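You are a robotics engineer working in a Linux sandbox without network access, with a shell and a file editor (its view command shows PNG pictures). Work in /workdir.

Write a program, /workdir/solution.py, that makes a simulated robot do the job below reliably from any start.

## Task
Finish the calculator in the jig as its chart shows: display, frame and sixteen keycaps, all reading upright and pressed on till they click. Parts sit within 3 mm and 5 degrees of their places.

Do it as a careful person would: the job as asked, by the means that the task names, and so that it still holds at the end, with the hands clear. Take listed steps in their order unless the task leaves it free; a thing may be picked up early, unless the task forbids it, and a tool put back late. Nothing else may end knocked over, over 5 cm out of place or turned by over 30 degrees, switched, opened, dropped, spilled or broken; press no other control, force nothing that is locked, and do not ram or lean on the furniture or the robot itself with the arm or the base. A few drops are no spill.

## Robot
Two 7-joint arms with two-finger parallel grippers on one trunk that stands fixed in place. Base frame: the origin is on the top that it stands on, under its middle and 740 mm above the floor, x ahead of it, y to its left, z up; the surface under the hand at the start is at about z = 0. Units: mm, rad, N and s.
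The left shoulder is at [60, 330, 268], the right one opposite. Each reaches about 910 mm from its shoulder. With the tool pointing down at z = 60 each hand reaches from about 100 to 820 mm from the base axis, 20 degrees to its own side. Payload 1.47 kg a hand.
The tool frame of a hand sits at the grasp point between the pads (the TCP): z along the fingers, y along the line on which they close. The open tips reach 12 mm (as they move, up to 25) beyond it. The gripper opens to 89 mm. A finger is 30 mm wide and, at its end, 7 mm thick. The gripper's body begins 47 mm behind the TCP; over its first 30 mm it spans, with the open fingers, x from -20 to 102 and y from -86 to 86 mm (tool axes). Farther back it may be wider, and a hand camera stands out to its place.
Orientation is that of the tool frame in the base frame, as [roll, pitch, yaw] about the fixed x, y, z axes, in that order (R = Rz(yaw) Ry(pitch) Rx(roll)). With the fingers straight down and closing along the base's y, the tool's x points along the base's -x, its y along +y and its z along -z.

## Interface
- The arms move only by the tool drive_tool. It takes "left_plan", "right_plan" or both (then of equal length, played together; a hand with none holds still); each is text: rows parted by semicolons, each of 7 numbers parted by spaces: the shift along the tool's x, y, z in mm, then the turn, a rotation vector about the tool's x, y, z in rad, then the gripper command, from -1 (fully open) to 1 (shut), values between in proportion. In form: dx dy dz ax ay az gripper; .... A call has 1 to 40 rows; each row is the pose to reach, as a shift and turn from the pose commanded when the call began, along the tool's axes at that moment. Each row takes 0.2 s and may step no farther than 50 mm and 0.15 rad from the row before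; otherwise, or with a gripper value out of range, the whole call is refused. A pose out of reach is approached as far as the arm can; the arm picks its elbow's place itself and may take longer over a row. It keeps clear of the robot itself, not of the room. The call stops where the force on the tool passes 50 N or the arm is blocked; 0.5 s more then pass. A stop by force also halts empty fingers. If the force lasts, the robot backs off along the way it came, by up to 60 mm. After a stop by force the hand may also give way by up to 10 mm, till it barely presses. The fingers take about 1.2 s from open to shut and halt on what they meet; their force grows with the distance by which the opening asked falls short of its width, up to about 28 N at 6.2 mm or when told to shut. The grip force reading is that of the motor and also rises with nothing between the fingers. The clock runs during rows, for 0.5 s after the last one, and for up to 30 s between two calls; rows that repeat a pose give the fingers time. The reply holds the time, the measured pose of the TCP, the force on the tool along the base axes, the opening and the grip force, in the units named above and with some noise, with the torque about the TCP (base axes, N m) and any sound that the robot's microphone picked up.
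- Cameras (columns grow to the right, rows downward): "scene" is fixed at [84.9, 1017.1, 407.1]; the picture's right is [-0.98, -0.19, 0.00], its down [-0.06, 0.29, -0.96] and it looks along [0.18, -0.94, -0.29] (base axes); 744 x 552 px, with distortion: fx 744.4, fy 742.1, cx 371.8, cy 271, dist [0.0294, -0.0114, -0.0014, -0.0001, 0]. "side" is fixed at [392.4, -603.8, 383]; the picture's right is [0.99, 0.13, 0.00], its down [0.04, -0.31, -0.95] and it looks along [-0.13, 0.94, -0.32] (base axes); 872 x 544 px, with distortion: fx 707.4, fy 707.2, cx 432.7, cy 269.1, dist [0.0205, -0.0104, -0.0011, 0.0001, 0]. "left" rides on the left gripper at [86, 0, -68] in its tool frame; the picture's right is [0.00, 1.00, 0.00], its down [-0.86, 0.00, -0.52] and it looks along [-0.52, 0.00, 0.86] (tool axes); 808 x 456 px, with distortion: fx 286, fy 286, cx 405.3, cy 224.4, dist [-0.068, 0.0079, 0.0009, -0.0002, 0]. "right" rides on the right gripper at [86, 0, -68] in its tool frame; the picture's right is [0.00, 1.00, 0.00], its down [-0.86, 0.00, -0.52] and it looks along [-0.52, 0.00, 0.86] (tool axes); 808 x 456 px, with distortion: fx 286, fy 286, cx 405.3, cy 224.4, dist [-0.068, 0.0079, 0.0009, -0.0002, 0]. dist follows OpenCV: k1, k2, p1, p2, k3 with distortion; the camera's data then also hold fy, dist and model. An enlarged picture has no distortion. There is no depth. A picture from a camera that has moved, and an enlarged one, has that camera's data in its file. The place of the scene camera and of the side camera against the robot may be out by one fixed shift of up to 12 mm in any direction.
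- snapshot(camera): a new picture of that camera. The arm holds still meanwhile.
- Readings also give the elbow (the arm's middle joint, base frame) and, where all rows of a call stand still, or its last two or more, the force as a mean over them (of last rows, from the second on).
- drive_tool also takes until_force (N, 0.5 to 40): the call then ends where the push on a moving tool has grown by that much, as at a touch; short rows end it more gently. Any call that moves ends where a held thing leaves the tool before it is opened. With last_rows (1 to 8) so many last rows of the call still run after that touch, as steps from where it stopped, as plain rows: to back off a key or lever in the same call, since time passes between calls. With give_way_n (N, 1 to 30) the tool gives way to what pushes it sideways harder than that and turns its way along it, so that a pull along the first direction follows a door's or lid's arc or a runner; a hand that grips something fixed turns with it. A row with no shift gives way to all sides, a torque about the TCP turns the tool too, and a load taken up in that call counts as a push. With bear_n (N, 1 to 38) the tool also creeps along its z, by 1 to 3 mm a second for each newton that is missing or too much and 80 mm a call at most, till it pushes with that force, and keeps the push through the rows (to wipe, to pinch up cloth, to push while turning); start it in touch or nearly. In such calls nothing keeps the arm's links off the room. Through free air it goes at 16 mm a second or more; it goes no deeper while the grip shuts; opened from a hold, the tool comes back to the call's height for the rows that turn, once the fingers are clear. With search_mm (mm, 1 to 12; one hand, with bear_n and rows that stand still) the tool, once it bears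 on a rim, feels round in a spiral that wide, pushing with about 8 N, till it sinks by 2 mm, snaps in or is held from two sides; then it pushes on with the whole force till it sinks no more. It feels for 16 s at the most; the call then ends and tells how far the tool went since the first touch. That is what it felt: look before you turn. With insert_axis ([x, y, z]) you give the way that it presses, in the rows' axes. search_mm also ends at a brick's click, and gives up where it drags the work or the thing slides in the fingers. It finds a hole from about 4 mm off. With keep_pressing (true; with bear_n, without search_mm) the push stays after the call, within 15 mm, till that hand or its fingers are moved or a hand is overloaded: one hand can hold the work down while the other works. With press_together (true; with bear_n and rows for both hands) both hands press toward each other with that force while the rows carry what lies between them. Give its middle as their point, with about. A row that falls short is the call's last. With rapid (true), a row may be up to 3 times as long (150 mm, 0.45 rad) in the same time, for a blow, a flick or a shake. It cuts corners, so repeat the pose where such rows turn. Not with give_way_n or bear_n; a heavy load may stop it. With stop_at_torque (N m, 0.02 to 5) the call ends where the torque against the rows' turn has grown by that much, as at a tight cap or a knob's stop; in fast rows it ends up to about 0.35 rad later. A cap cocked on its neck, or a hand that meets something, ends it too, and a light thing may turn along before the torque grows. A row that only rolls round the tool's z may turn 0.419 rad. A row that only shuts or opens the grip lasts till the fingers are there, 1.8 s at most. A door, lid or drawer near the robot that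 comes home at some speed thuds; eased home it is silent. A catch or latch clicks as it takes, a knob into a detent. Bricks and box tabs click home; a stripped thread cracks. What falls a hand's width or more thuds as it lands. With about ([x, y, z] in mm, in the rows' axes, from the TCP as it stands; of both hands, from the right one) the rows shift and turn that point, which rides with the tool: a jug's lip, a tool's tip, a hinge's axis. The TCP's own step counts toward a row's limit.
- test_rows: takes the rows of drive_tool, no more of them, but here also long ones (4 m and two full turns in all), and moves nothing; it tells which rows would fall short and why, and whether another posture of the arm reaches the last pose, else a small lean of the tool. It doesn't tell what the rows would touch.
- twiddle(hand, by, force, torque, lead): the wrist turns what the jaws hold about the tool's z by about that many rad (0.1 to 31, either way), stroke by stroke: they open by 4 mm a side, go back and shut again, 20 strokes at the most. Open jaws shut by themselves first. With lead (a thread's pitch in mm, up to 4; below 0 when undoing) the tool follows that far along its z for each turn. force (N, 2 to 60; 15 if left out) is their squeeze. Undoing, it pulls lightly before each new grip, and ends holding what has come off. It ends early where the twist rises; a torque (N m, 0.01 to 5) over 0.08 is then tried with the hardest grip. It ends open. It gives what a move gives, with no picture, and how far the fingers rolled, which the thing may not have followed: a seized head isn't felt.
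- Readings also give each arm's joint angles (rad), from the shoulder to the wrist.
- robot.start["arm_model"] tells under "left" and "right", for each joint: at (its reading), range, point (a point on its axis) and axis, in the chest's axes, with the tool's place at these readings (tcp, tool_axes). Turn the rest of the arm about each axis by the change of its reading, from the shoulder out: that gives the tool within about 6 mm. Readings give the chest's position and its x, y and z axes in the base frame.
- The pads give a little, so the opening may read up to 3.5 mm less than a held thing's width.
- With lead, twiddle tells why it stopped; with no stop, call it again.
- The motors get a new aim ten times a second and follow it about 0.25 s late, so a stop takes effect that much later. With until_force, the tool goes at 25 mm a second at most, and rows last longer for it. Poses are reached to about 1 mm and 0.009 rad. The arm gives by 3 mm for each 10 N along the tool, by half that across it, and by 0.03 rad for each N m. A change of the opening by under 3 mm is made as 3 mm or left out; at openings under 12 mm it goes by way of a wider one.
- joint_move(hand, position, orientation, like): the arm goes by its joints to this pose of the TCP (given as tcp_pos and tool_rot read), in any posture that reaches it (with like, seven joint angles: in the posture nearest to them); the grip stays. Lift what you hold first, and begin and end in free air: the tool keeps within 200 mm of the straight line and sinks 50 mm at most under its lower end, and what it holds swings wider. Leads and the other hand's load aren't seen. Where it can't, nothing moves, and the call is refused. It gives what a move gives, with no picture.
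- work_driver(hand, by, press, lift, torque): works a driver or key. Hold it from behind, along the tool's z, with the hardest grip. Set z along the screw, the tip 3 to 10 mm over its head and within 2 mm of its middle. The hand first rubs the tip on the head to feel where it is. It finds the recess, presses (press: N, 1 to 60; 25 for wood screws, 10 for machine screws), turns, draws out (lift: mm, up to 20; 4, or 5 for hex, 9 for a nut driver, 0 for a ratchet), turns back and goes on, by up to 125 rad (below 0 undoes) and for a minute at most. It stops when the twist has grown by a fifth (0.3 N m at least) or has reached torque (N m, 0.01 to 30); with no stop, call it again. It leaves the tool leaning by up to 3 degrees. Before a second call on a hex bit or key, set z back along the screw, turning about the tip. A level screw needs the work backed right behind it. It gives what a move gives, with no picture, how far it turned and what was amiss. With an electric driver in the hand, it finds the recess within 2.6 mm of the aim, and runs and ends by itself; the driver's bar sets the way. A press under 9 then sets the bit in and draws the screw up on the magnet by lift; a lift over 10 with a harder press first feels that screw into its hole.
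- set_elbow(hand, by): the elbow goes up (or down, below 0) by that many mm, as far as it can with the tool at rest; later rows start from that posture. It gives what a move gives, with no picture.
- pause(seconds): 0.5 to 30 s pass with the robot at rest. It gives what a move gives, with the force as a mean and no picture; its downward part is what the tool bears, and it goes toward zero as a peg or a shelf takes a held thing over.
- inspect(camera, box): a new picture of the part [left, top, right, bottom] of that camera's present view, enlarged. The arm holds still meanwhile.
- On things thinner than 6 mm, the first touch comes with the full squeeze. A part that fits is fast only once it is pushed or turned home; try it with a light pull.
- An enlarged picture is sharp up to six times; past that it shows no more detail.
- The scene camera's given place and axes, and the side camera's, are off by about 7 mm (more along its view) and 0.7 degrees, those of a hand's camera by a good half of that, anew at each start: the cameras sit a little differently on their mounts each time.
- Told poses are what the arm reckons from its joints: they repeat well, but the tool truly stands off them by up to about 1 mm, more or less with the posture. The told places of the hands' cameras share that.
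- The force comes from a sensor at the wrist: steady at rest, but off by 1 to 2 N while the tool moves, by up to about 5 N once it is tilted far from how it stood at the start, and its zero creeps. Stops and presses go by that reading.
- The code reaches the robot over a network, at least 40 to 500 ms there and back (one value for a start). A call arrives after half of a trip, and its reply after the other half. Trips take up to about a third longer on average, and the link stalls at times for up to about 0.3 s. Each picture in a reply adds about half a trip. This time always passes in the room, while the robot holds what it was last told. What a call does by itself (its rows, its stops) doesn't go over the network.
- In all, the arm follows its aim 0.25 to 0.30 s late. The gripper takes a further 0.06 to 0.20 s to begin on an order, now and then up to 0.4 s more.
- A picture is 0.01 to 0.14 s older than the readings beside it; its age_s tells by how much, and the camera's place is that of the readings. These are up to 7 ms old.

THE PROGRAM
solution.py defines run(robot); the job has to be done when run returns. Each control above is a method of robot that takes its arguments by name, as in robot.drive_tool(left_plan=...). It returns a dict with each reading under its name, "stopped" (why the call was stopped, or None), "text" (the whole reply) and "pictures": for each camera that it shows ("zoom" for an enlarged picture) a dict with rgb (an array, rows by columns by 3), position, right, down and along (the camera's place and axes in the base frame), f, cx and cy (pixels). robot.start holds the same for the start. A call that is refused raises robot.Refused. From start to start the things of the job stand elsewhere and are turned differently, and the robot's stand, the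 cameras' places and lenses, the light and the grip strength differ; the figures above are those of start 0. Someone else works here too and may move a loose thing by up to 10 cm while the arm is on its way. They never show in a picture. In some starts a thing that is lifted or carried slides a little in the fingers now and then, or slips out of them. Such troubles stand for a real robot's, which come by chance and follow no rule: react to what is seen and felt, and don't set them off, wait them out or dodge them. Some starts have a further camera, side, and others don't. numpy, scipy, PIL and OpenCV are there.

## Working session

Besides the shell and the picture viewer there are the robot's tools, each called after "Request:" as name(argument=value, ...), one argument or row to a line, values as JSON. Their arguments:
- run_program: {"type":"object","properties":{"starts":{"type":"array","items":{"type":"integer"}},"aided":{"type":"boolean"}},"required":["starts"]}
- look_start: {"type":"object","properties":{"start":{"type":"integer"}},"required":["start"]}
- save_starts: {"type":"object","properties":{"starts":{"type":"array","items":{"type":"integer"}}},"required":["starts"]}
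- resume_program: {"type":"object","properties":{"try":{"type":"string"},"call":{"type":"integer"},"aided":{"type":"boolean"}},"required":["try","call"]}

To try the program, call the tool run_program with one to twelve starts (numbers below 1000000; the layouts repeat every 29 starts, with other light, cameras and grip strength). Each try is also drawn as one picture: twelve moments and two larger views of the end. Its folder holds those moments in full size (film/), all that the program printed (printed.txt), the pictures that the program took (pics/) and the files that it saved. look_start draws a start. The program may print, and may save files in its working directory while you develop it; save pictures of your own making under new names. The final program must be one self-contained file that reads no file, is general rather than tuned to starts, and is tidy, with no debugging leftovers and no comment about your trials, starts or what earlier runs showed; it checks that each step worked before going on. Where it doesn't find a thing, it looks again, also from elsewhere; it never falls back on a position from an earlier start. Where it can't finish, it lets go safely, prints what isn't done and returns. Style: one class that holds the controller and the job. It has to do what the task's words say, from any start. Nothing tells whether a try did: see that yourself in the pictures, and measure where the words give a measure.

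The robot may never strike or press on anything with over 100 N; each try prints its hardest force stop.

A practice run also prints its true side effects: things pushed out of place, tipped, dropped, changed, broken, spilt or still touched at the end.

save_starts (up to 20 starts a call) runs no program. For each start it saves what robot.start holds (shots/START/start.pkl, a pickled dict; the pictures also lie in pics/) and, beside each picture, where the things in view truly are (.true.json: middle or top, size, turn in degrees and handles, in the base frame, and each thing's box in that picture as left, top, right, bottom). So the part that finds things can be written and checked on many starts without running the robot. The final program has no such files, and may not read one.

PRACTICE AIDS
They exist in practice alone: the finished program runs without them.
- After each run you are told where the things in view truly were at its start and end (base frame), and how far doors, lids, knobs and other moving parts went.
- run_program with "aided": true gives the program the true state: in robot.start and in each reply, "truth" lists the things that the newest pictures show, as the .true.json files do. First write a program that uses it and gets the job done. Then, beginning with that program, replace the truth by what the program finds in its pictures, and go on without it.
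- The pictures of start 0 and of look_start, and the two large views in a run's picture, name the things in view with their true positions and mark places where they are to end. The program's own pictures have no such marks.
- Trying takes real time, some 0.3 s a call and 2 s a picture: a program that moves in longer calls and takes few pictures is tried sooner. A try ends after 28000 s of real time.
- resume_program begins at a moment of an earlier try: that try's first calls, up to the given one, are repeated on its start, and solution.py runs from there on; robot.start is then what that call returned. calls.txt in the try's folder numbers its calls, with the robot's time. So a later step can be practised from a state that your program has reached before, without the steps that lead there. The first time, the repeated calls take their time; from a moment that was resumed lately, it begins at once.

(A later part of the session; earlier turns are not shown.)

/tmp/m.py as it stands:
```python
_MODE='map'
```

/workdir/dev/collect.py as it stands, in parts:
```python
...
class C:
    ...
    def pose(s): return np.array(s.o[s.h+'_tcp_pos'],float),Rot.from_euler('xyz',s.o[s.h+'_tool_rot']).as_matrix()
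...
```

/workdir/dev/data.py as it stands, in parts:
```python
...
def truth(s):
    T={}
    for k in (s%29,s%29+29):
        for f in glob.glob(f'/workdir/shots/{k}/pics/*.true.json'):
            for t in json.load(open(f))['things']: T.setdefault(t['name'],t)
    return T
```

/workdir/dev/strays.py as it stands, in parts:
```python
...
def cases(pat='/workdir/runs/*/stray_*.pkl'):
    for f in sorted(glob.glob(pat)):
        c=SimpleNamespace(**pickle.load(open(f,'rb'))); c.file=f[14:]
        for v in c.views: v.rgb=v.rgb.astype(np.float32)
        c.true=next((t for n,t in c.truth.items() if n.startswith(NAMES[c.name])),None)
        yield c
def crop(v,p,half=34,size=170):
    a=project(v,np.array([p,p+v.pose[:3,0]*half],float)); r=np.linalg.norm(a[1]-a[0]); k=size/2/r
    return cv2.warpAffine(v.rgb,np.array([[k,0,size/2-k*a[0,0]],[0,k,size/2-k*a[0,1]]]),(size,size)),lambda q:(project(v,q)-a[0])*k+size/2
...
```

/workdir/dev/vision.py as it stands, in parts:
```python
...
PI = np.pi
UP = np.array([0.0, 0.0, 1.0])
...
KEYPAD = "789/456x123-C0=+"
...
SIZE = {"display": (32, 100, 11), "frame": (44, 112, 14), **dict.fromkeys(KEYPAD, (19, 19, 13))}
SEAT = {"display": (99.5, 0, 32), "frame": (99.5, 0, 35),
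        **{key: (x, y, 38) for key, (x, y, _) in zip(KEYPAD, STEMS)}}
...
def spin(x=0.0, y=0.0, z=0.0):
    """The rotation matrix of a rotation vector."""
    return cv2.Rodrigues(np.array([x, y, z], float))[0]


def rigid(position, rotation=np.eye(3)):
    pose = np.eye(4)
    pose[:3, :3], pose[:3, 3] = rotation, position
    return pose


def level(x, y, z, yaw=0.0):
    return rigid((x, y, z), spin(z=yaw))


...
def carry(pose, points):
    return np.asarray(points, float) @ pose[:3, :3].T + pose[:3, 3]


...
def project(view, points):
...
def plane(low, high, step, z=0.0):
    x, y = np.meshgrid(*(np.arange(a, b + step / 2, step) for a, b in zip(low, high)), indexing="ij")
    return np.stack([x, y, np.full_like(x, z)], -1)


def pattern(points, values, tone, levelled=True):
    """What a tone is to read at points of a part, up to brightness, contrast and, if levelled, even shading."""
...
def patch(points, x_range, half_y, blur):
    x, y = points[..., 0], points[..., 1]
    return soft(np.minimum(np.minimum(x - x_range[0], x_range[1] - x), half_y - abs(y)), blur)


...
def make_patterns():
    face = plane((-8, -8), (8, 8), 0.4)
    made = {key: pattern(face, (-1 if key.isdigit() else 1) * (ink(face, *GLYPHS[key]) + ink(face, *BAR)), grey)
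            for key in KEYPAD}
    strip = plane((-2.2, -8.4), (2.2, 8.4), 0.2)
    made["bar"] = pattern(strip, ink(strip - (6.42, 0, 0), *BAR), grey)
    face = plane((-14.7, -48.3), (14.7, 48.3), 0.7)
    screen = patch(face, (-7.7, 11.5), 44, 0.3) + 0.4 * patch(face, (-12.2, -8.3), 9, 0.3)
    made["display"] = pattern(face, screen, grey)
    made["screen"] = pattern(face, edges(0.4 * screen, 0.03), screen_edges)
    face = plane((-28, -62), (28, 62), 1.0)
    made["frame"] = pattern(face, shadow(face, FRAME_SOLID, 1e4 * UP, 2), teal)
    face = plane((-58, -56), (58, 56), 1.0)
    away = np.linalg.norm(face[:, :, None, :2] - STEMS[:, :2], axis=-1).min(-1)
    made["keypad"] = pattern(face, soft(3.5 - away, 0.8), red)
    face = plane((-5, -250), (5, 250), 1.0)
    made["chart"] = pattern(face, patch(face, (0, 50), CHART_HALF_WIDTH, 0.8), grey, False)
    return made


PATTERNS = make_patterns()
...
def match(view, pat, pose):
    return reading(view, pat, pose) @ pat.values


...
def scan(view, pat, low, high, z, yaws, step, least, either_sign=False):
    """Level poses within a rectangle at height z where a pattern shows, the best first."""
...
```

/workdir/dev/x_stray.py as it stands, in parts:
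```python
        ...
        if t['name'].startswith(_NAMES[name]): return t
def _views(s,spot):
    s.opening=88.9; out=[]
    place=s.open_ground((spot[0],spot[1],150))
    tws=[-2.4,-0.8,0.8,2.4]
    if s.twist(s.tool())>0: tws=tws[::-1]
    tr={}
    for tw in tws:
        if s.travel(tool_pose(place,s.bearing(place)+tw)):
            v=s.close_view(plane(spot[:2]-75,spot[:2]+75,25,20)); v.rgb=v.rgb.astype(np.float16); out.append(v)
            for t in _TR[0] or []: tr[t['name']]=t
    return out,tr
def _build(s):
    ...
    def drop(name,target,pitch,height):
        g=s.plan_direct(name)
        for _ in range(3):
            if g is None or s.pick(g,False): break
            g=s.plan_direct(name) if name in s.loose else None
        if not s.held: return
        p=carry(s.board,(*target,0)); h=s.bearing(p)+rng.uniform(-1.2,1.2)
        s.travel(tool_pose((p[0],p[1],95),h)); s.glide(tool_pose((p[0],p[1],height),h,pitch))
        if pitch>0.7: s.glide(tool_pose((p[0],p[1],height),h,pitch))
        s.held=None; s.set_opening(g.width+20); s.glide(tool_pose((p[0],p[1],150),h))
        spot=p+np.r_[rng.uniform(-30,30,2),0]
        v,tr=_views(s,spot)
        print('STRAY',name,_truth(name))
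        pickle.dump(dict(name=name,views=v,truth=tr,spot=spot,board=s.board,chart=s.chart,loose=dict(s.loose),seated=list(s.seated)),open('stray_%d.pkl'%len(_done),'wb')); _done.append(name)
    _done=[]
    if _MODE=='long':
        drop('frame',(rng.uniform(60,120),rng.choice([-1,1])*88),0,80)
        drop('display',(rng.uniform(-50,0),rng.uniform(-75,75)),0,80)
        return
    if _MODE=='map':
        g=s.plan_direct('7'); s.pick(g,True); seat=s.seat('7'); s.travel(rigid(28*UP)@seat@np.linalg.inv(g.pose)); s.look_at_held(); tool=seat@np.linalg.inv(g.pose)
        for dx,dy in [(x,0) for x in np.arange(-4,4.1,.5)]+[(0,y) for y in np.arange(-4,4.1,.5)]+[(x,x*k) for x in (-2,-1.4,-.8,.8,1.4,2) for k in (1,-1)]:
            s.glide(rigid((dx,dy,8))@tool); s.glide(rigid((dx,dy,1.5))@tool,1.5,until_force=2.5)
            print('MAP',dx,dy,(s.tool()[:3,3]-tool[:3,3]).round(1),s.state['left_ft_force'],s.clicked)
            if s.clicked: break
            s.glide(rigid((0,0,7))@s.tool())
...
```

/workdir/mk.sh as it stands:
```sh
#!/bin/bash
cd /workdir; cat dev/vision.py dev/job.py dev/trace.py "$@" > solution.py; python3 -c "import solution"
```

View /tmp/a.png

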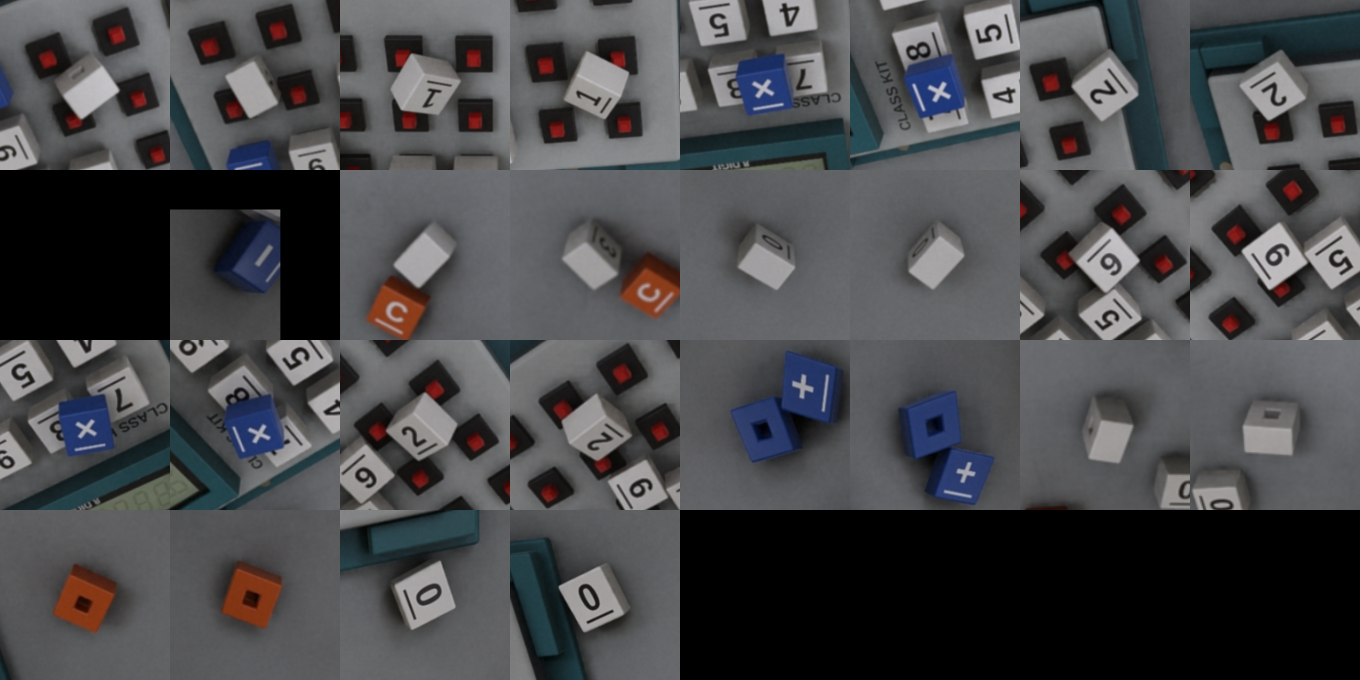

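```bash
cd /workdir; cat > dev/boxes.py <<'E'
from vision import *

CORNERS = np.array([[x, y, z] for x in (-0.5, 0.5) for y in (-0.5, 0.5) for z in (-0.5, 0.5)])
EDGES = np.array([(a, b) for a in range(8) for b in range(a) if a ^ b in (1, 2, 4)])


def edge_map(view, blur):
    """At each pixel the edge's direction as a complex number of twice its angle, and up to 1 long."""
    image = np.sqrt(np.maximum(view.rgb, 0))
    slope = cv2.Sobel(image, cv2.CV_32F, 1, 0) + 1j * cv2.Sobel(image, cv2.CV_32F, 0, 1)
    turns = (slope ** 2).sum(-1) / ((abs(slope) ** 2).sum(-1) + 3)
    both = cv2.GaussianBlur(np.dstack([turns.real, turns.imag]).astype(np.float32), (0, 0), blur)
    both[[0, -1]] = both[:, [0, -1]] = 0
    return both.view(np.complex64)[..., 0]


def outline_match(views, maps, size, middles, turns):
    """How well the visible edges of boxes with these middles and rotations lie on edges in the views."""
    corners = middles[:, None] + (CORNERS * (np.array(size) - 0.4)) @ turns.transpose(0, 2, 1)
    along = np.linspace(0.12, 0.88, 6, dtype=np.float32)
    total = 0
    for view, edge in zip(views, maps):
        eye = np.einsum("nj,njk->nk", view.pose[:3, 3] - middles, turns) / size
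        shown = (eye @ (2 * CORNERS[EDGES].sum(1).T) > -1e9) & (
            (eye[:, None] * CORNERS[EDGES].sum(1)).max(-1) > 0.5)
        pixels = project(view, corners).astype(np.float32).view(np.complex64)[..., 0]
        start, run = pixels[:, EDGES[:, 0]], pixels[:, EDGES[:, 1]] - pixels[:, EDGES[:, 0]]
        spots = start[..., None] + run[..., None] * along + (0.5 + 0.5j)
        found = edge[np.clip(spots.imag.astype(int), 0, edge.shape[0] - 1),
                     np.clip(spots.real.astype(int), 0, edge.shape[1] - 1)].mean(-1)
        length = abs(run) + 1e-3
        total = total - (shown * (found * run.conj() ** 2).real / length).sum(1) / (shown * length).sum(1)
    return total / len(views)


def key_colour(name, rgb):
    r, g, b = np.moveaxis(rgb, -1, 0)
    if name.isdigit():
        light = rgb.min(-1)
        return light / np.percentile(light, 99)
    return np.clip(2 * (r - b if name == "C" else b - r) / (r + b + 20), 0, 1) * (g > 0.3 * r)


def find_box(views, name, spots, rng):
    size = SIZE[name]
    weight = 0
    for view in views:
        scale = view.focal[0] / np.linalg.norm(spots.mean(0) - view.pose[:3, 3])
        tone = cv2.dilate(key_colour(name, view.rgb).astype(np.float32), np.ones((int(2 * scale) | 1,) * 2))
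        tone = cv2.GaussianBlur(tone, (0, 0), 3.5 * scale)
        weight = weight + cv2.remap(tone, project(view, spots).astype(np.float32).reshape(-1, 1, 2)[:32000], None, cv2.INTER_LINEAR).ravel() if len(spots) < 32000 else weight + np.concatenate([cv2.remap(tone, project(view, s).astype(np.float32).reshape(-1, 1, 2), None, cv2.INTER_LINEAR).ravel() for s in np.array_split(spots, len(spots) // 30000 + 1)])
    return weight / len(views)
E
cat > dev/t_box.py <<'E'
import time
from strays import *; from boxes import *
np.set_printoptions(suppress=True,precision=2)
for c in cases():
    if c.true is None: continue
    t=np.array(c.true['centre'])
    if np.linalg.norm(t[:2]-c.spot[:2])>80: continue
    spots=np.vstack([plane(c.spot[:2]-75,c.spot[:2]+75,2.5,z).reshape(-1,3) for z in np.arange(7,48,2.5)])
    loc=carry(np.linalg.inv(c.board),spots); gap=np.maximum(abs(loc[:,:2]-(32,0))-(109,81),0).max(1)
    spots=spots[np.where(gap>12,spots[:,2]<23,(spots[:,2]>26)|(gap>0))]
    known=[carry(p,(0,0,-6.5)) for n,p in c.loose.items() if n!=c.name]+[carry(c.board@level(*SEAT[n]),(0,0,-6.5)) for n in c.seated]
    known+=[np.array(x['centre']) for n,x in c.truth.items() if x is not c.true]
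    spots=spots[np.linalg.norm(spots[:,None]-np.array(known),axis=-1).min(1)>11.5]
    w=find_box(c.views,c.name,spots,None); d=np.linalg.norm(spots-t,axis=1); near=w[d<3].max()
    print(c.file,c.name,len(spots),'max %.2f near %.2f rank %d far-above %d'%(w.max(),near,(w>near).sum(),((w>near)&(d>10)).sum()), 'n>.9',(w>.9*w.max()).sum())
E
cd dev; python3 t_box.py
```

```text
016_start2/stray_0.pkl 6 31308 max 1.00 near 0.95 rank 90 far-above 63 n>.9 288
016_start2/stray_1.pkl 1 33073 max 0.95 near 0.92 rank 48 far-above 34 n>.9 338
016_start2/stray_2.pkl x 31968 max 0.85 near 0.81 rank 40 far-above 10 n>.9 131
016_start2/stray_3.pkl 2 32784 max 1.03 near 1.03 rank 1 far-above 0 n>.9 274
016_start2/stray_5.pkl 3 30252 max 1.04 near 1.01 rank 27 far-above 8 n>.9 140
016_start2/stray_6.pkl 0 29829 max 1.15 near 1.13 rank 18 far-above 5 n>.9 121
016_start5/stray_0.pkl 6 32978 max 1.07 near 1.07 rank 1 far-above 0 n>.9 294
016_start5/stray_1.pkl x 32598 max 0.86 near 0.83 rank 38 far-above 15 n>.9 192
016_start5/stray_2.pkl 2 32725 max 1.05 near 0.99 rank 61 far-above 51 n>.9 264
016_start5/stray_3.pkl - 32259 max 0.88 near 0.88 rank 2 far-above 0 n>.9 175
016_start5/stray_5.pkl C 29585 max 0.97 near 0.97 rank 1 far-above 0 n>.9 146
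016_start5/stray_6.pkl 0 29470 max 1.12 near 1.11 rank 13 far-above 3 n>.9 159
```

```bash
cd /workdir; python3 - <<'E'
s=open('dev/boxes.py').read()
s=s[:s.index("def find_box")]
s=s.replace('''        shown = (eye @ (2 * CORNERS[EDGES].sum(1).T) > -1e9) & (
            (eye[:, None] * CORNERS[EDGES].sum(1)).max(-1) > 0.5)
''','''        shown = (eye[:, None] * CORNERS[EDGES].sum(1)).max(-1) > 0.5
''')
s+='''def scale_at(view, point):
    """Pixels to the mm."""
    return view.focal[0] / np.linalg.norm(point - view.pose[:3, 3])


def colour_match(views, name, spots):
    """How much a key's colour shows around each spot in all the views."""
    total = 0
    for view in views:
        scale = scale_at(view, spots.mean(0))
        tone = cv2.dilate(key_colour(name, view.rgb).astype(np.float32), np.ones((int(2 * scale) | 1,) * 2))
        total = total + map_coordinates(cv2.GaussianBlur(tone, (0, 0), 3.5 * scale), project(view, spots).T[::-1], order=0)
    return total / len(views)


def settle_boxes(views, size, middles, turns, rng):
    """Moves rough boxes until their edges lie on those in the views; gives (match, middle's pose), best first."""
    for blur, kept, tries, rounds in ((1.6, 500, 8, 8), (0.9, 120, 12, 10), (0.4, 30, 24, 14)):
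        maps = [edge_map(view, blur * scale_at(view, middles.mean(0))) for view in views]
        scores = outline_match(views, maps, size, middles, turns)
        best = np.argsort(-scores)[:kept]
        scores, middles, turns = scores[best], middles[best], turns[best]
        for stride in np.geomspace(blur, blur / 3, rounds):
            moved = np.repeat(middles, tries, 0) + rng.normal(0, stride, (len(best) * tries, 3))
            levers = np.maximum(np.roll(size, 1), np.roll(size, 2)) / 2
            turned = np.repeat(turns, tries, 0) @ Rotation.from_rotvec(rng.normal(0, stride / levers, moved.shape)).as_matrix()
            new = outline_match(views, maps, size, moved, turned)
            pick = new.reshape(-1, tries).argmax(1) + tries * np.arange(len(best))
            better = new[pick] > scores
            scores[better], middles[better], turns[better] = (array[pick[better]] for array in (new, moved, turned))
    return [(scores[index], rigid(middles[index], turns[index])) for index in np.argsort(-scores)]
'''
s=s.replace("from vision import *\n","from vision import *\nfrom scipy.ndimage import map_coordinates\n")
open('dev/boxes.py','w').write(s)
t=open('dev/t_box.py').read()
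t=t[:t.index("    w=find_box")]+'''    t0=time.time(); rng=np.random.default_rng(int(sys.argv[1]) if len(sys.argv)>1 else 0)
    w=colour_match(c.views,c.name,spots); top=spots[np.argsort(-w)[:600]]
    N=40000; mid=top[rng.integers(len(top),size=N)]+rng.normal(0,1,(N,3)); turns=Rotation.random(N,random_state=rng).as_matrix()
    res=settle_boxes(c.views,SIZE[c.name],mid,turns,rng); s,p=res[0]
    other=[(a,q) for a,q in res if np.linalg.norm(q[:3,3]-p[:3,3])>2 or abs(q[:3,2]@p[:3,2])<0.97]
    print(c.file,c.name,'%.2f'%s,p[:3,3]-t,'tilt %.0f/%s'%(np.degrees(np.arccos(abs(p[2,2]))),c.true.get('tilt')),'agree',len(res)-len(other),'2nd',['%.2f %s'%(a,q[:3,3]-t) for a,q in other[:1]],'t %.1f'%(time.time()-t0))
'''
open('dev/t_box.py','w').write(t)
E
cd dev; python3 t_box.py
```

```text
016_start2/stray_0.pkl 6 0.84 [11.19 70.69 -1.14] tilt 1/98 agree 5 2nd ['0.84 [11.1  42.68 -1.06]'] t 3.2
016_start2/stray_1.pkl 1 0.79 [-0.26  0.28  0.27] tilt 35/33 agree 30 2nd [] t 3.3
016_start2/stray_2.pkl x 0.76 [-0.14  0.33 -0.08] tilt 2/0 agree 30 2nd [] t 3.1
016_start2/stray_3.pkl 2 0.81 [-0.08  0.    0.06] tilt 0/0 agree 30 2nd [] t 3.0
016_start2/stray_5.pkl 3 0.86 [27.11  7.68 -3.35] tilt 1/90 agree 7 2nd ['0.83 [-80.84  41.24  -3.52]'] t 3.0
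016_start2/stray_6.pkl 0 0.77 [-0.44  0.04  0.18] tilt 90/90 agree 30 2nd [] t 3.0
016_start5/stray_0.pkl 6 0.82 [ 0.63 -0.02 -0.02] tilt 18/17 agree 30 2nd [] t 3.0
016_start5/stray_1.pkl x 0.75 [0.11 0.21 0.09] tilt 1/0 agree 30 2nd [] t 2.7
016_start5/stray_2.pkl 2 0.84 [75.8  -8.59  1.06] tilt 2/29 agree 2 2nd ['0.82 [ 1.31 -0.36  0.29]'] t 2.8
016_start5/stray_3.pkl - 0.80 [ 1.17 -1.47 -1.16] tilt 2/180 agree 30 2nd [] t 2.8
016_start5/stray_5.pkl C 0.88 [ 1.2  -0.59 -0.07] tilt 1/180 agree 30 2nd [] t 2.8
016_start5/stray_6.pkl 0 0.82 [ 0.95 -0.53 -0.42] tilt 1/0 agree 30 2nd [] t 3.0
```

```bash
cd /workdir; python3 - <<'E'
s=open('dev/x_stray.py').read()
s=s.replace("def _views(s,spot):","def _views(s,spot,r=75):").replace("plane(spot[:2]-75,spot[:2]+75,25,20)","plane(spot[:2]-r,spot[:2]+r,25,20)").replace("v,tr=_views(s,spot)","v,tr=_views(s,spot,75 if len(name)==1 else 100)")
s=s.replace("(rng.uniform(60,120),rng.choice([-1,1])*88)","(rng.uniform(20,120),rng.choice([-1,1])*rng.uniform(60,100))").replace("(rng.uniform(-50,0),rng.uniform(-75,75))","(rng.uniform(-60,-20),rng.uniform(-95,95))")
open('dev/x_stray.py','w').write(s)
E
echo "_MODE='long'" > /tmp/m.py; ./mk.sh dev/x_stray.py /tmp/m.py
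```

```text
(no output)
```

Request:
run_program(
  starts=[6,7,8,9],
  aided=true,
)

```text
start 6: the program ran to its end; ended at 171 s after 84 calls; force stops 0; side effects: none; picture: runs/017_start6/film.png
truly, at the start (base frame, mm): display module middle [456.0, 528.0, 6.0], turned -36.0 degrees; display frame middle [480.0, 128.0, 7.0], turned -87.0 degrees; seven keycap middle [115.0, 419.0, 7.0], turned 10.0 degrees; eight keycap middle [142.0, 152.0, 7.0], turned 19.0 degrees; nine keycap middle [260.0, 116.0, 7.0], turned 169.0 degrees; four keycap middle [415.0, 142.0, 7.0], turned 46.0 degrees; five keycap middle [440.0, 450.0, 7.0], turned -27.0 degrees; six keycap middle [305.0, 472.0, 7.0], turned -118.0 degrees; times keycap middle [230.0, 29.0, 7.0], turned -151.0 degrees; one keycap middle [291.0, 396.0, 7.0], turned -69.0 degrees; two keycap middle [174.0, 230.0, 7.0], turned 92.0 degrees; three keycap middle [355.0, 465.0, 7.0], turned -110.0 degrees; minus keycap middle [185.0, 282.0, 7.0], turned -94.0 degrees; clear keycap middle [114.0, 200.0, 7.0], turned 139.0 degrees; zero keycap middle [375.0, 401.0, 7.0], turned 138.0 degrees; equals keycap middle [116.0, 491.0, 7.0], turned -100.0 degrees
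truly, at the end (base frame, mm): display module middle [215.0, 237.0, 13.0], turned -93.0 degrees; display frame middle [333.0, 392.0, 14.0], turned 42.0 degrees; seven keycap middle [115.0, 419.0, 7.0], turned 10.0 degrees; eight keycap middle [142.0, 152.0, 7.0], turned 19.0 degrees; nine keycap middle [260.0, 116.0, 7.0], turned 169.0 degrees; divide keycap middle [72.0, 74.0, 7.0], turned -101.0 degrees; four keycap middle [415.0, 142.0, 7.0], turned 46.0 degrees; five keycap middle [440.0, 450.0, 7.0], turned -27.0 degrees; six keycap middle [305.0, 472.0, 7.0], turned -118.0 degrees; times keycap middle [230.0, 29.0, 7.0], turned -151.0 degrees; one keycap middle [286.0, 401.0, 7.0], turned -62.0 degrees; two keycap middle [174.0, 230.0, 7.0], turned 92.0 degrees; three keycap middle [355.0, 465.0, 7.0], turned -110.0 degrees; minus keycap middle [185.0, 282.0, 7.0], turned -94.0 degrees; clear keycap middle [114.0, 200.0, 7.0], turned 139.0 degrees; zero keycap middle [376.0, 402.0, 7.0], turned 138.0 degrees

start 7: the program ran to its end; ended at 159 s after 85 calls; force stops 0; side effects: none; picture: runs/017_start7/film.png
truly, at the start (base frame, mm): display module middle [415.0, 295.0, 6.0], turned 94.0 degrees; display frame middle [413.0, -98.0, 7.0], turned -93.0 degrees; seven keycap middle [205.0, 277.0, 7.0], turned -112.0 degrees; eight keycap middle [291.0, -93.0, 7.0], turned -103.0 degrees; nine keycap middle [311.0, -39.0, 7.0], turned -176.0 degrees; divide keycap middle [184.0, -102.0, 7.0], turned 75.0 degrees; four keycap middle [291.0, 4.0, 7.0], turned 174.0 degrees; five keycap middle [326.0, 283.0, 7.0], turned -25.0 degrees; six keycap middle [213.0, -17.0, 7.0], turned 7.0 degrees; times keycap middle [249.0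, -57.0, 7.0], turned -98.0 degrees; one keycap middle [153.0, -56.0, 7.0], turned -160.0 degrees; two keycap middle [251.0, 347.0, 7.0], turned 116.0 degrees; three keycap middle [77.0, 148.0, 7.0], turned -159.0 degrees; minus keycap middle [135.0, 376.0, 7.0], turned 166.0 degrees; clear keycap middle [107.0, 87.0, 7.0], turned 157.0 degrees; zero keycap middle [430.0, 64.0, 7.0], turned 9.0 degrees
truly, at the end (base frame, mm): display module middle [192.0, 19.0, 18.0], turned 54.0 degrees; display frame middle [301.0, 29.0, 11.0], turned 1.0 degrees; seven keycap middle [205.0, 277.0, 7.0], turned -112.0 degrees; eight keycap middle [291.0, -93.0, 7.0], turned -103.0 degrees; nine keycap middle [311.0, -39.0, 7.0], turned -176.0 degrees; divide keycap middle [184.0, -102.0, 7.0], turned 75.0 degrees; four keycap middle [290.0, -7.0, 7.0], turned -174.0 degrees; five keycap middle [326.0, 283.0, 7.0], turned -25.0 degrees; six keycap middle [221.0, -19.0, 7.0], turned -8.0 degrees; times keycap middle [249.0, -57.0, 7.0], turned -98.0 degrees; one keycap middle [153.0, -56.0, 7.0], turned -160.0 degrees; two keycap middle [251.0, 347.0, 7.0], turned 116.0 degrees; three keycap middle [77.0, 148.0, 7.0], turned -159.0 degrees; minus keycap middle [135.0, 376.0, 7.0], turned 166.0 degrees; clear keycap middle [107.0, 87.0, 7.0], turned 157.0 degrees; zero keycap middle [430.0, 64.0, 7.0], turned 9.0 degrees

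start 8: the program ran to its end; ended at 157 s after 85 calls; force stops 0; side effects: none; picture: runs/017_start8/film.png
truly, at the start (base frame, mm): display module middle [335.0, 378.0, 6.0], turned 162.0 degrees; display frame middle [359.0, -123.0, 7.0], turned -1.0 degrees; seven keycap middle [300.0, 303.0, 7.0], turned 70.0 degrees; eight keycap middle [292.0, -38.0, 7.0], turned -103.0 degrees; nine keycap middle [358.0, -11.0, 7.0], turned -174.0 degrees; divide keycap middle [266.0, -85.0, 7.0], turned -179.0 degrees; four keycap middle [397.0, 1.0, 7.0], turned 61.0 degrees; five keycap middle [419.0, 349.0, 7.0], turned 91.0 degrees; six keycap middle [224.0, -72.0, 7.0], turned 167.0 degrees; times keycap middle [374.0, -56.0, 7.0], turned 167.0 degrees; one keycap middle [107.0, 114.0, 7.0], turned -27.0 degrees; two keycap middle [80.0, 209.0, 7.0], turned -135.0 degrees; three keycap middle [389.0, 278.0, 7.0], turned -112.0 degrees; minus keycap middle [317.0, 238.0, 7.0], turned 1.0 degrees; clear keycap middle [217.0, 299.0, 7.0], turned 154.0 degrees; zero keycap middle [82.0, 73.0, 7.0], turned 42.0 degrees
truly, at the end (base frame, mm): display module middle [200.0, 30.0, 21.0], turned 63.0 degrees; display frame middle [294.0, 235.0, 21.0], turned -75.0 degrees; seven keycap middle [300.0, 304.0, 7.0], turned 71.0 degrees; eight keycap middle [292.0, -38.0, 7.0], turned -103.0 degrees; nine keycap middle [358.0, -11.0, 7.0], turned -174.0 degrees; divide keycap middle [266.0, -85.0, 7.0], turned -179.0 degrees; four keycap middle [397.0, 1.0, 7.0], turned 61.0 degrees; five keycap middle [419.0, 349.0, 7.0], turned 91.0 degrees; six keycap middle [224.0, -72.0, 7.0], turned 167.0 degrees; times keycap middle [374.0, -56.0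, 7.0], turned 167.0 degrees; one keycap middle [107.0, 114.0, 7.0], turned -27.0 degrees; two keycap middle [80.0, 209.0, 7.0], turned -135.0 degrees; three keycap middle [389.0, 278.0, 7.0], turned -112.0 degrees; minus keycap middle [317.0, 238.0, 7.0], turned 1.0 degrees; clear keycap middle [217.0, 299.0, 7.0], turned 154.0 degrees; zero keycap middle [82.0, 73.0, 7.0], turned 42.0 degrees

start 9: the program ran to its end; ended at 160 s after 83 calls; force stops 0; side effects: none; picture: runs/017_start9/film.png
truly, at the start (base frame, mm): display module middle [402.0, 628.0, 6.0], turned -97.0 degrees; display frame middle [493.0, 299.0, 7.0], turned -98.0 degrees; seven keycap middle [273.0, 648.0, 7.0], turned 61.0 degrees; eight keycap middle [202.0, 503.0, 7.0], turned 158.0 degrees; nine keycap middle [249.0, 282.0, 7.0], turned -107.0 degrees; divide keycap middle [248.0, 350.0, 7.0], turned -46.0 degrees; four keycap middle [379.0, 346.0, 7.0], turned -70.0 degrees; five keycap middle [224.0, 674.0, 7.0], turned -151.0 degrees; six keycap middle [500.0, 561.0, 7.0], turned 160.0 degrees; times keycap middle [144.0, 439.0, 7.0], turned 9.0 degrees; one keycap middle [433.0, 349.0, 7.0], turned -102.0 degrees; two keycap middle [139.0, 491.0, 7.0], turned -154.0 degrees; three keycap middle [138.0, 608.0, 7.0], turned -102.0 degrees; minus keycap middle [271.0, 593.0, 7.0], turned -106.0 degrees; clear keycap middle [182.0, 657.0, 7.0], turned -46.0 degrees; zero keycap middle [147.0, 700.0, 7.0], turned 52.0 degrees
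truly, at the end (base frame, mm): display module middle [280.0, 495.0, 36.0], turned 157.0 degrees; display frame middle [389.0, 500.0, 33.0], turned -163.0 degrees; seven keycap middle [273.0, 648.0, 7.0], turned 61.0 degrees; eight keycap middle [202.0, 503.0, 7.0], turned 158.0 degrees; nine keycap middle [249.0, 282.0, 7.0], turned -107.0 degrees; divide keycap middle [248.0, 350.0, 7.0], turned -46.0 degrees; four keycap middle [379.0, 346.0, 7.0], turned -70.0 degrees; five keycap middle [224.0, 674.0, 7.0], turned -151.0 degrees; six keycap middle [500.0, 561.0, 7.0], turned 160.0 degrees; times keycap middle [144.0, 439.0, 7.0], turned 9.0 degrees; one keycap middle [433.0, 349.0, 7.0], turned -102.0 degrees; two keycap middle [139.0, 491.0, 7.0], turned -154.0 degrees; three keycap middle [138.0, 608.0, 7.0], turned -102.0 degrees; minus keycap middle [271.0, 593.0, 7.0], turned -106.0 degrees; clear keycap middle [182.0, 657.0, 7.0], turned -46.0 degrees; zero keycap middle [147.0, 700.0, 7.0], turned 52.0 degrees
```

```bash
cd /workdir; python3 - <<'E'
s=open('dev/boxes.py').read()
s=s[:s.index("def settle_boxes")]
s+='''def rough_boxes(views, name, spots, rng, count=40000):
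    """Many guesses at a fallen part's middle and rotation, near those spots where its looks show."""
    if name in KEYPAD:
        best = spots[np.argsort(-colour_match(views, name, spots))[:600]]
        return rng.choice(best, count) + rng.normal(0, 1, (count, 3)), Rotation.random(count, rng).as_matrix()
    seen = [pose @ level(0, 0, -SIZE[name][2] / 2) for view in views for z in (14, 28, 42) for pose in scan(
        view, PATTERNS[name], spots.min(0)[:2], spots.max(0)[:2], z, np.arange(0, PI, PI / 30), 2.5, 0.25)[:2]]
    poses = rng.choice(np.array(seen + [rigid(spots.mean(0))]), count)
    leans = Rotation.from_rotvec(rng.normal(0, (0.17, 0.2, 0.06), (count, 3))).as_matrix()
    return poses[:, :3, 3] + rng.normal(0, 3.5, (count, 3)), poses[:, :3, :3] @ leans


def find_box(views, name, spots, others):
    """The match and the middle's pose of the box of a part's size that fits the views best, apart from the others."""
    size, rng = SIZE[name], np.random.default_rng(0)
    taken = cKDTree(np.vstack([others, 1e4 * UP]))
    middles, turns = rough_boxes(views, name, spots[taken.query(spots)[0] > 11], rng)
    levers = np.maximum(np.roll(size, 1), np.roll(size, 2)) / 2

    def rated(middles, turns):
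        return outline_match(views, maps, size, middles, turns) * (taken.query(middles)[0] > 11)

    for blur, kept, tries, rounds in ((1.6, 500, 8, 10), (0.9, 120, 12, 10), (0.4, 30, 24, 14)):
        maps = [edge_map(view, blur * scale_at(view, spots.mean(0))) for view in views]
        scores = rated(middles, turns)
        best = np.argsort(-scores)[:kept]
        scores, middles, turns = scores[best], middles[best], turns[best]
        for stride in np.geomspace(blur, blur / 3, rounds):
            shifts, swings = rng.normal(0, stride, (2, kept * tries, 3))
            moved = np.repeat(middles, tries, 0) + shifts
            turned = np.repeat(turns, tries, 0) @ Rotation.from_rotvec(swings / levers).as_matrix()
            new = rated(moved, turned)
            pick = new.reshape(kept, tries).argmax(1) + tries * np.arange(kept)
            better = new[pick] > scores
            scores[better], middles[better], turns[better] = (array[pick[better]] for array in (new, moved, turned))
    return scores.max(), rigid(middles[scores.argmax()], turns[scores.argmax()])


def face_match(views, pat, pose):
    """The best match of a pattern on a face among the views that see the face."""
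    best = 0.0
    for view in views:
        eye = carry(np.linalg.inv(pose), view.pose[:3, 3])
        if eye[2] > 0.15 * np.linalg.norm(eye):
            shifts = plane((-1.6, -1.6), (1.6, 1.6), 0.8).reshape(-1, 3)
            best = max(best, *(match(view, pat, pose @ rigid(shift)) for shift in shifts))
    return best


def top_of(views, name, box):
    """The pose of a found box's top face; a key's is the face with the print, across from its socket."""
    rise, over = level(0, 0, SIZE[name][2] / 2), rigid((0, 0, 0), spin(x=PI))
    faces = [box @ rise, box @ over @ rise]
    if name not in KEYPAD:
        return max(faces, key=lambda face: face[2, 3])
    printed = [max(face_match(views, PATTERNS[name], face @ level(0, 0, 0, quarter * PI / 2)) for quarter in range(4))
               - face_match(views, PATTERNS["socket"], face) for face in faces]
    print(np.round(printed,2),end=' ')
    return faces[np.argmax(printed)]
'''
s=s.replace("from scipy.ndimage import map_coordinates\n","from scipy.ndimage import map_coordinates\nfrom scipy.spatial import cKDTree\n")
open('dev/boxes.py','w').write(s)
v=open('dev/vision.py').read()
v=v.replace('''    strip = plane((-2.2''','''    made["socket"] = pattern(face, -patch(face, (-3, 3), 3, 0.3), grey)
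    strip = plane((-2.2''')
open('dev/vision.py','w').write(v)
E
cat > dev/t_box.py <<'E'
import time
from strays import *; from boxes import *
np.set_printoptions(suppress=True,precision=1)
ims=[]
for c in cases(*sys.argv[1:]):
    if c.true is None: continue
    t=np.array(c.true['centre'])
    if np.linalg.norm(t[:2]-c.spot[:2])>80: continue
    spots=np.vstack([plane(c.spot[:2]-75,c.spot[:2]+75,2.5,z).reshape(-1,3) for z in np.arange(7,48,2.5)])
    loc=carry(np.linalg.inv(c.board),spots); gap=np.maximum(abs(loc[:,:2]-(32,0))-(109,81),0).max(1)
    spots=spots[np.where(gap>12,spots[:,2]<23,(spots[:,2]>26)|(gap>0))]
    known=[carry(p,(0,0,-6.5)) for n,p in c.loose.items() if n!=c.name]+[carry(c.board@level(*SEAT[n]),(0,0,-6.5)) for n in c.seated]
    known+=[np.array(x['centre']) for n,x in c.truth.items() if x is not c.true]
    t0=time.time(); s,p=find_box(c.views,c.name,spots,np.array(known) if len(c.name)==1 else np.zeros((0,3))); top=top_of(c.views,c.name,p)
    print(c.file,c.name,'%.2f'%s,p[:3,3]-t,'tilt %.0f/%s'%(np.degrees(np.arccos(top[2,2])),c.true.get('tilt')),'t %.1f'%(time.time()-t0))
    if len(c.name)>1:
        im,f=crop(c.views[0],t,75,300); im=im.clip(0,255).astype(np.uint8).copy(); q=f(carry(p,CORNERS*SIZE[c.name]))
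        for a,b in EDGES: cv2.line(im,tuple(int(x) for x in q[a]),tuple(int(x) for x in q[b]),(255,255,0),1)
        ims.append(im)
if ims:
    ims+=[np.zeros_like(ims[0])]*(-len(ims)%4); cv2.imwrite('/tmp/a.png',np.vstack([np.hstack(ims[i:i+4]) for i in range(0,len(ims),4)])[:,:,::-1])
E
cd dev; python3 t_box.py
```

```text
[ 0.2 -0.3] 016_start2/stray_0.pkl 6 0.79 [-0.3 -0.2  0.4] tilt 97/98 t 3.7
[0.6 0. ] 016_start2/stray_1.pkl 1 0.79 [-0.3  0.2  0.1] tilt 35/33 t 3.5
[1. 0.] 016_start2/stray_2.pkl x 0.76 [-0.2  0.3 -0.1] tilt 1/0 t 3.2
[0.5 0. ] 016_start2/stray_3.pkl 2 0.81 [-0.2 -0.1 -0.1] tilt 0/0 t 3.3
[0.4 0. ] 016_start2/stray_5.pkl 3 0.81 [-0.9 -0.1 -0.3] tilt 90/90 t 3.3
[-0.4  0.4] 016_start2/stray_6.pkl 0 0.76 [-0.5  0.   0.3] tilt 90/90 t 3.2
[0.  0.4] 016_start5/stray_0.pkl 6 0.82 [ 0.7 -0.1 -0.1] tilt 18/17 t 3.3
[1. 0.] 016_start5/stray_1.pkl x 0.76 [ 0.1  0.2 -0. ] tilt 0/0 t 3.3
[0.5 0. ] 016_start5/stray_2.pkl 2 0.82 [ 1.4 -0.4  0.2] tilt 30/29 t 3.3
[ 0.  -0.9] 016_start5/stray_3.pkl - 0.78 [ 1.1 -1.5 -1.1] tilt 178/180 t 3.3
[-1.  0.] 016_start5/stray_5.pkl C 0.87 [ 1.2 -0.7 -0.1] tilt 180/180 t 3.1
[0.5 0. ] 016_start5/stray_6.pkl 0 0.80 [ 1.  -0.4 -0.5] tilt 0/0 t 3.6
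017_start6/stray_0.pkl frame 0.79 [ 0.2 -1.   0.3] tilt 13/12 t 6.3
017_start6/stray_1.pkl display 0.80 [ 0.1 -0.1 -0.5] tilt 31/30 t 5.7
017_start7/stray_0.pkl frame 0.78 [ 0.3 -0.2  0.5] tilt 11/10 t 6.5
017_start7/stray_1.pkl display 0.75 [ 0.  -0.2 -0.6] tilt 14/14 t 5.5
017_start8/stray_0.pkl frame 0.80 [ 0.4 -0.6 -0.5] tilt 13/13 t 6.3
017_start8/stray_1.pkl display 0.54 [86.5 40.7 -3.9] tilt 6/162 t 5.9
017_start9/stray_0.pkl frame 0.76 [ 0.8 -0.8 -0.6] tilt 13/14 t 6.1
017_start9/stray_1.pkl display 0.69 [ 0.4 -0.1 -0.3] tilt 1/0 t 6.1
```

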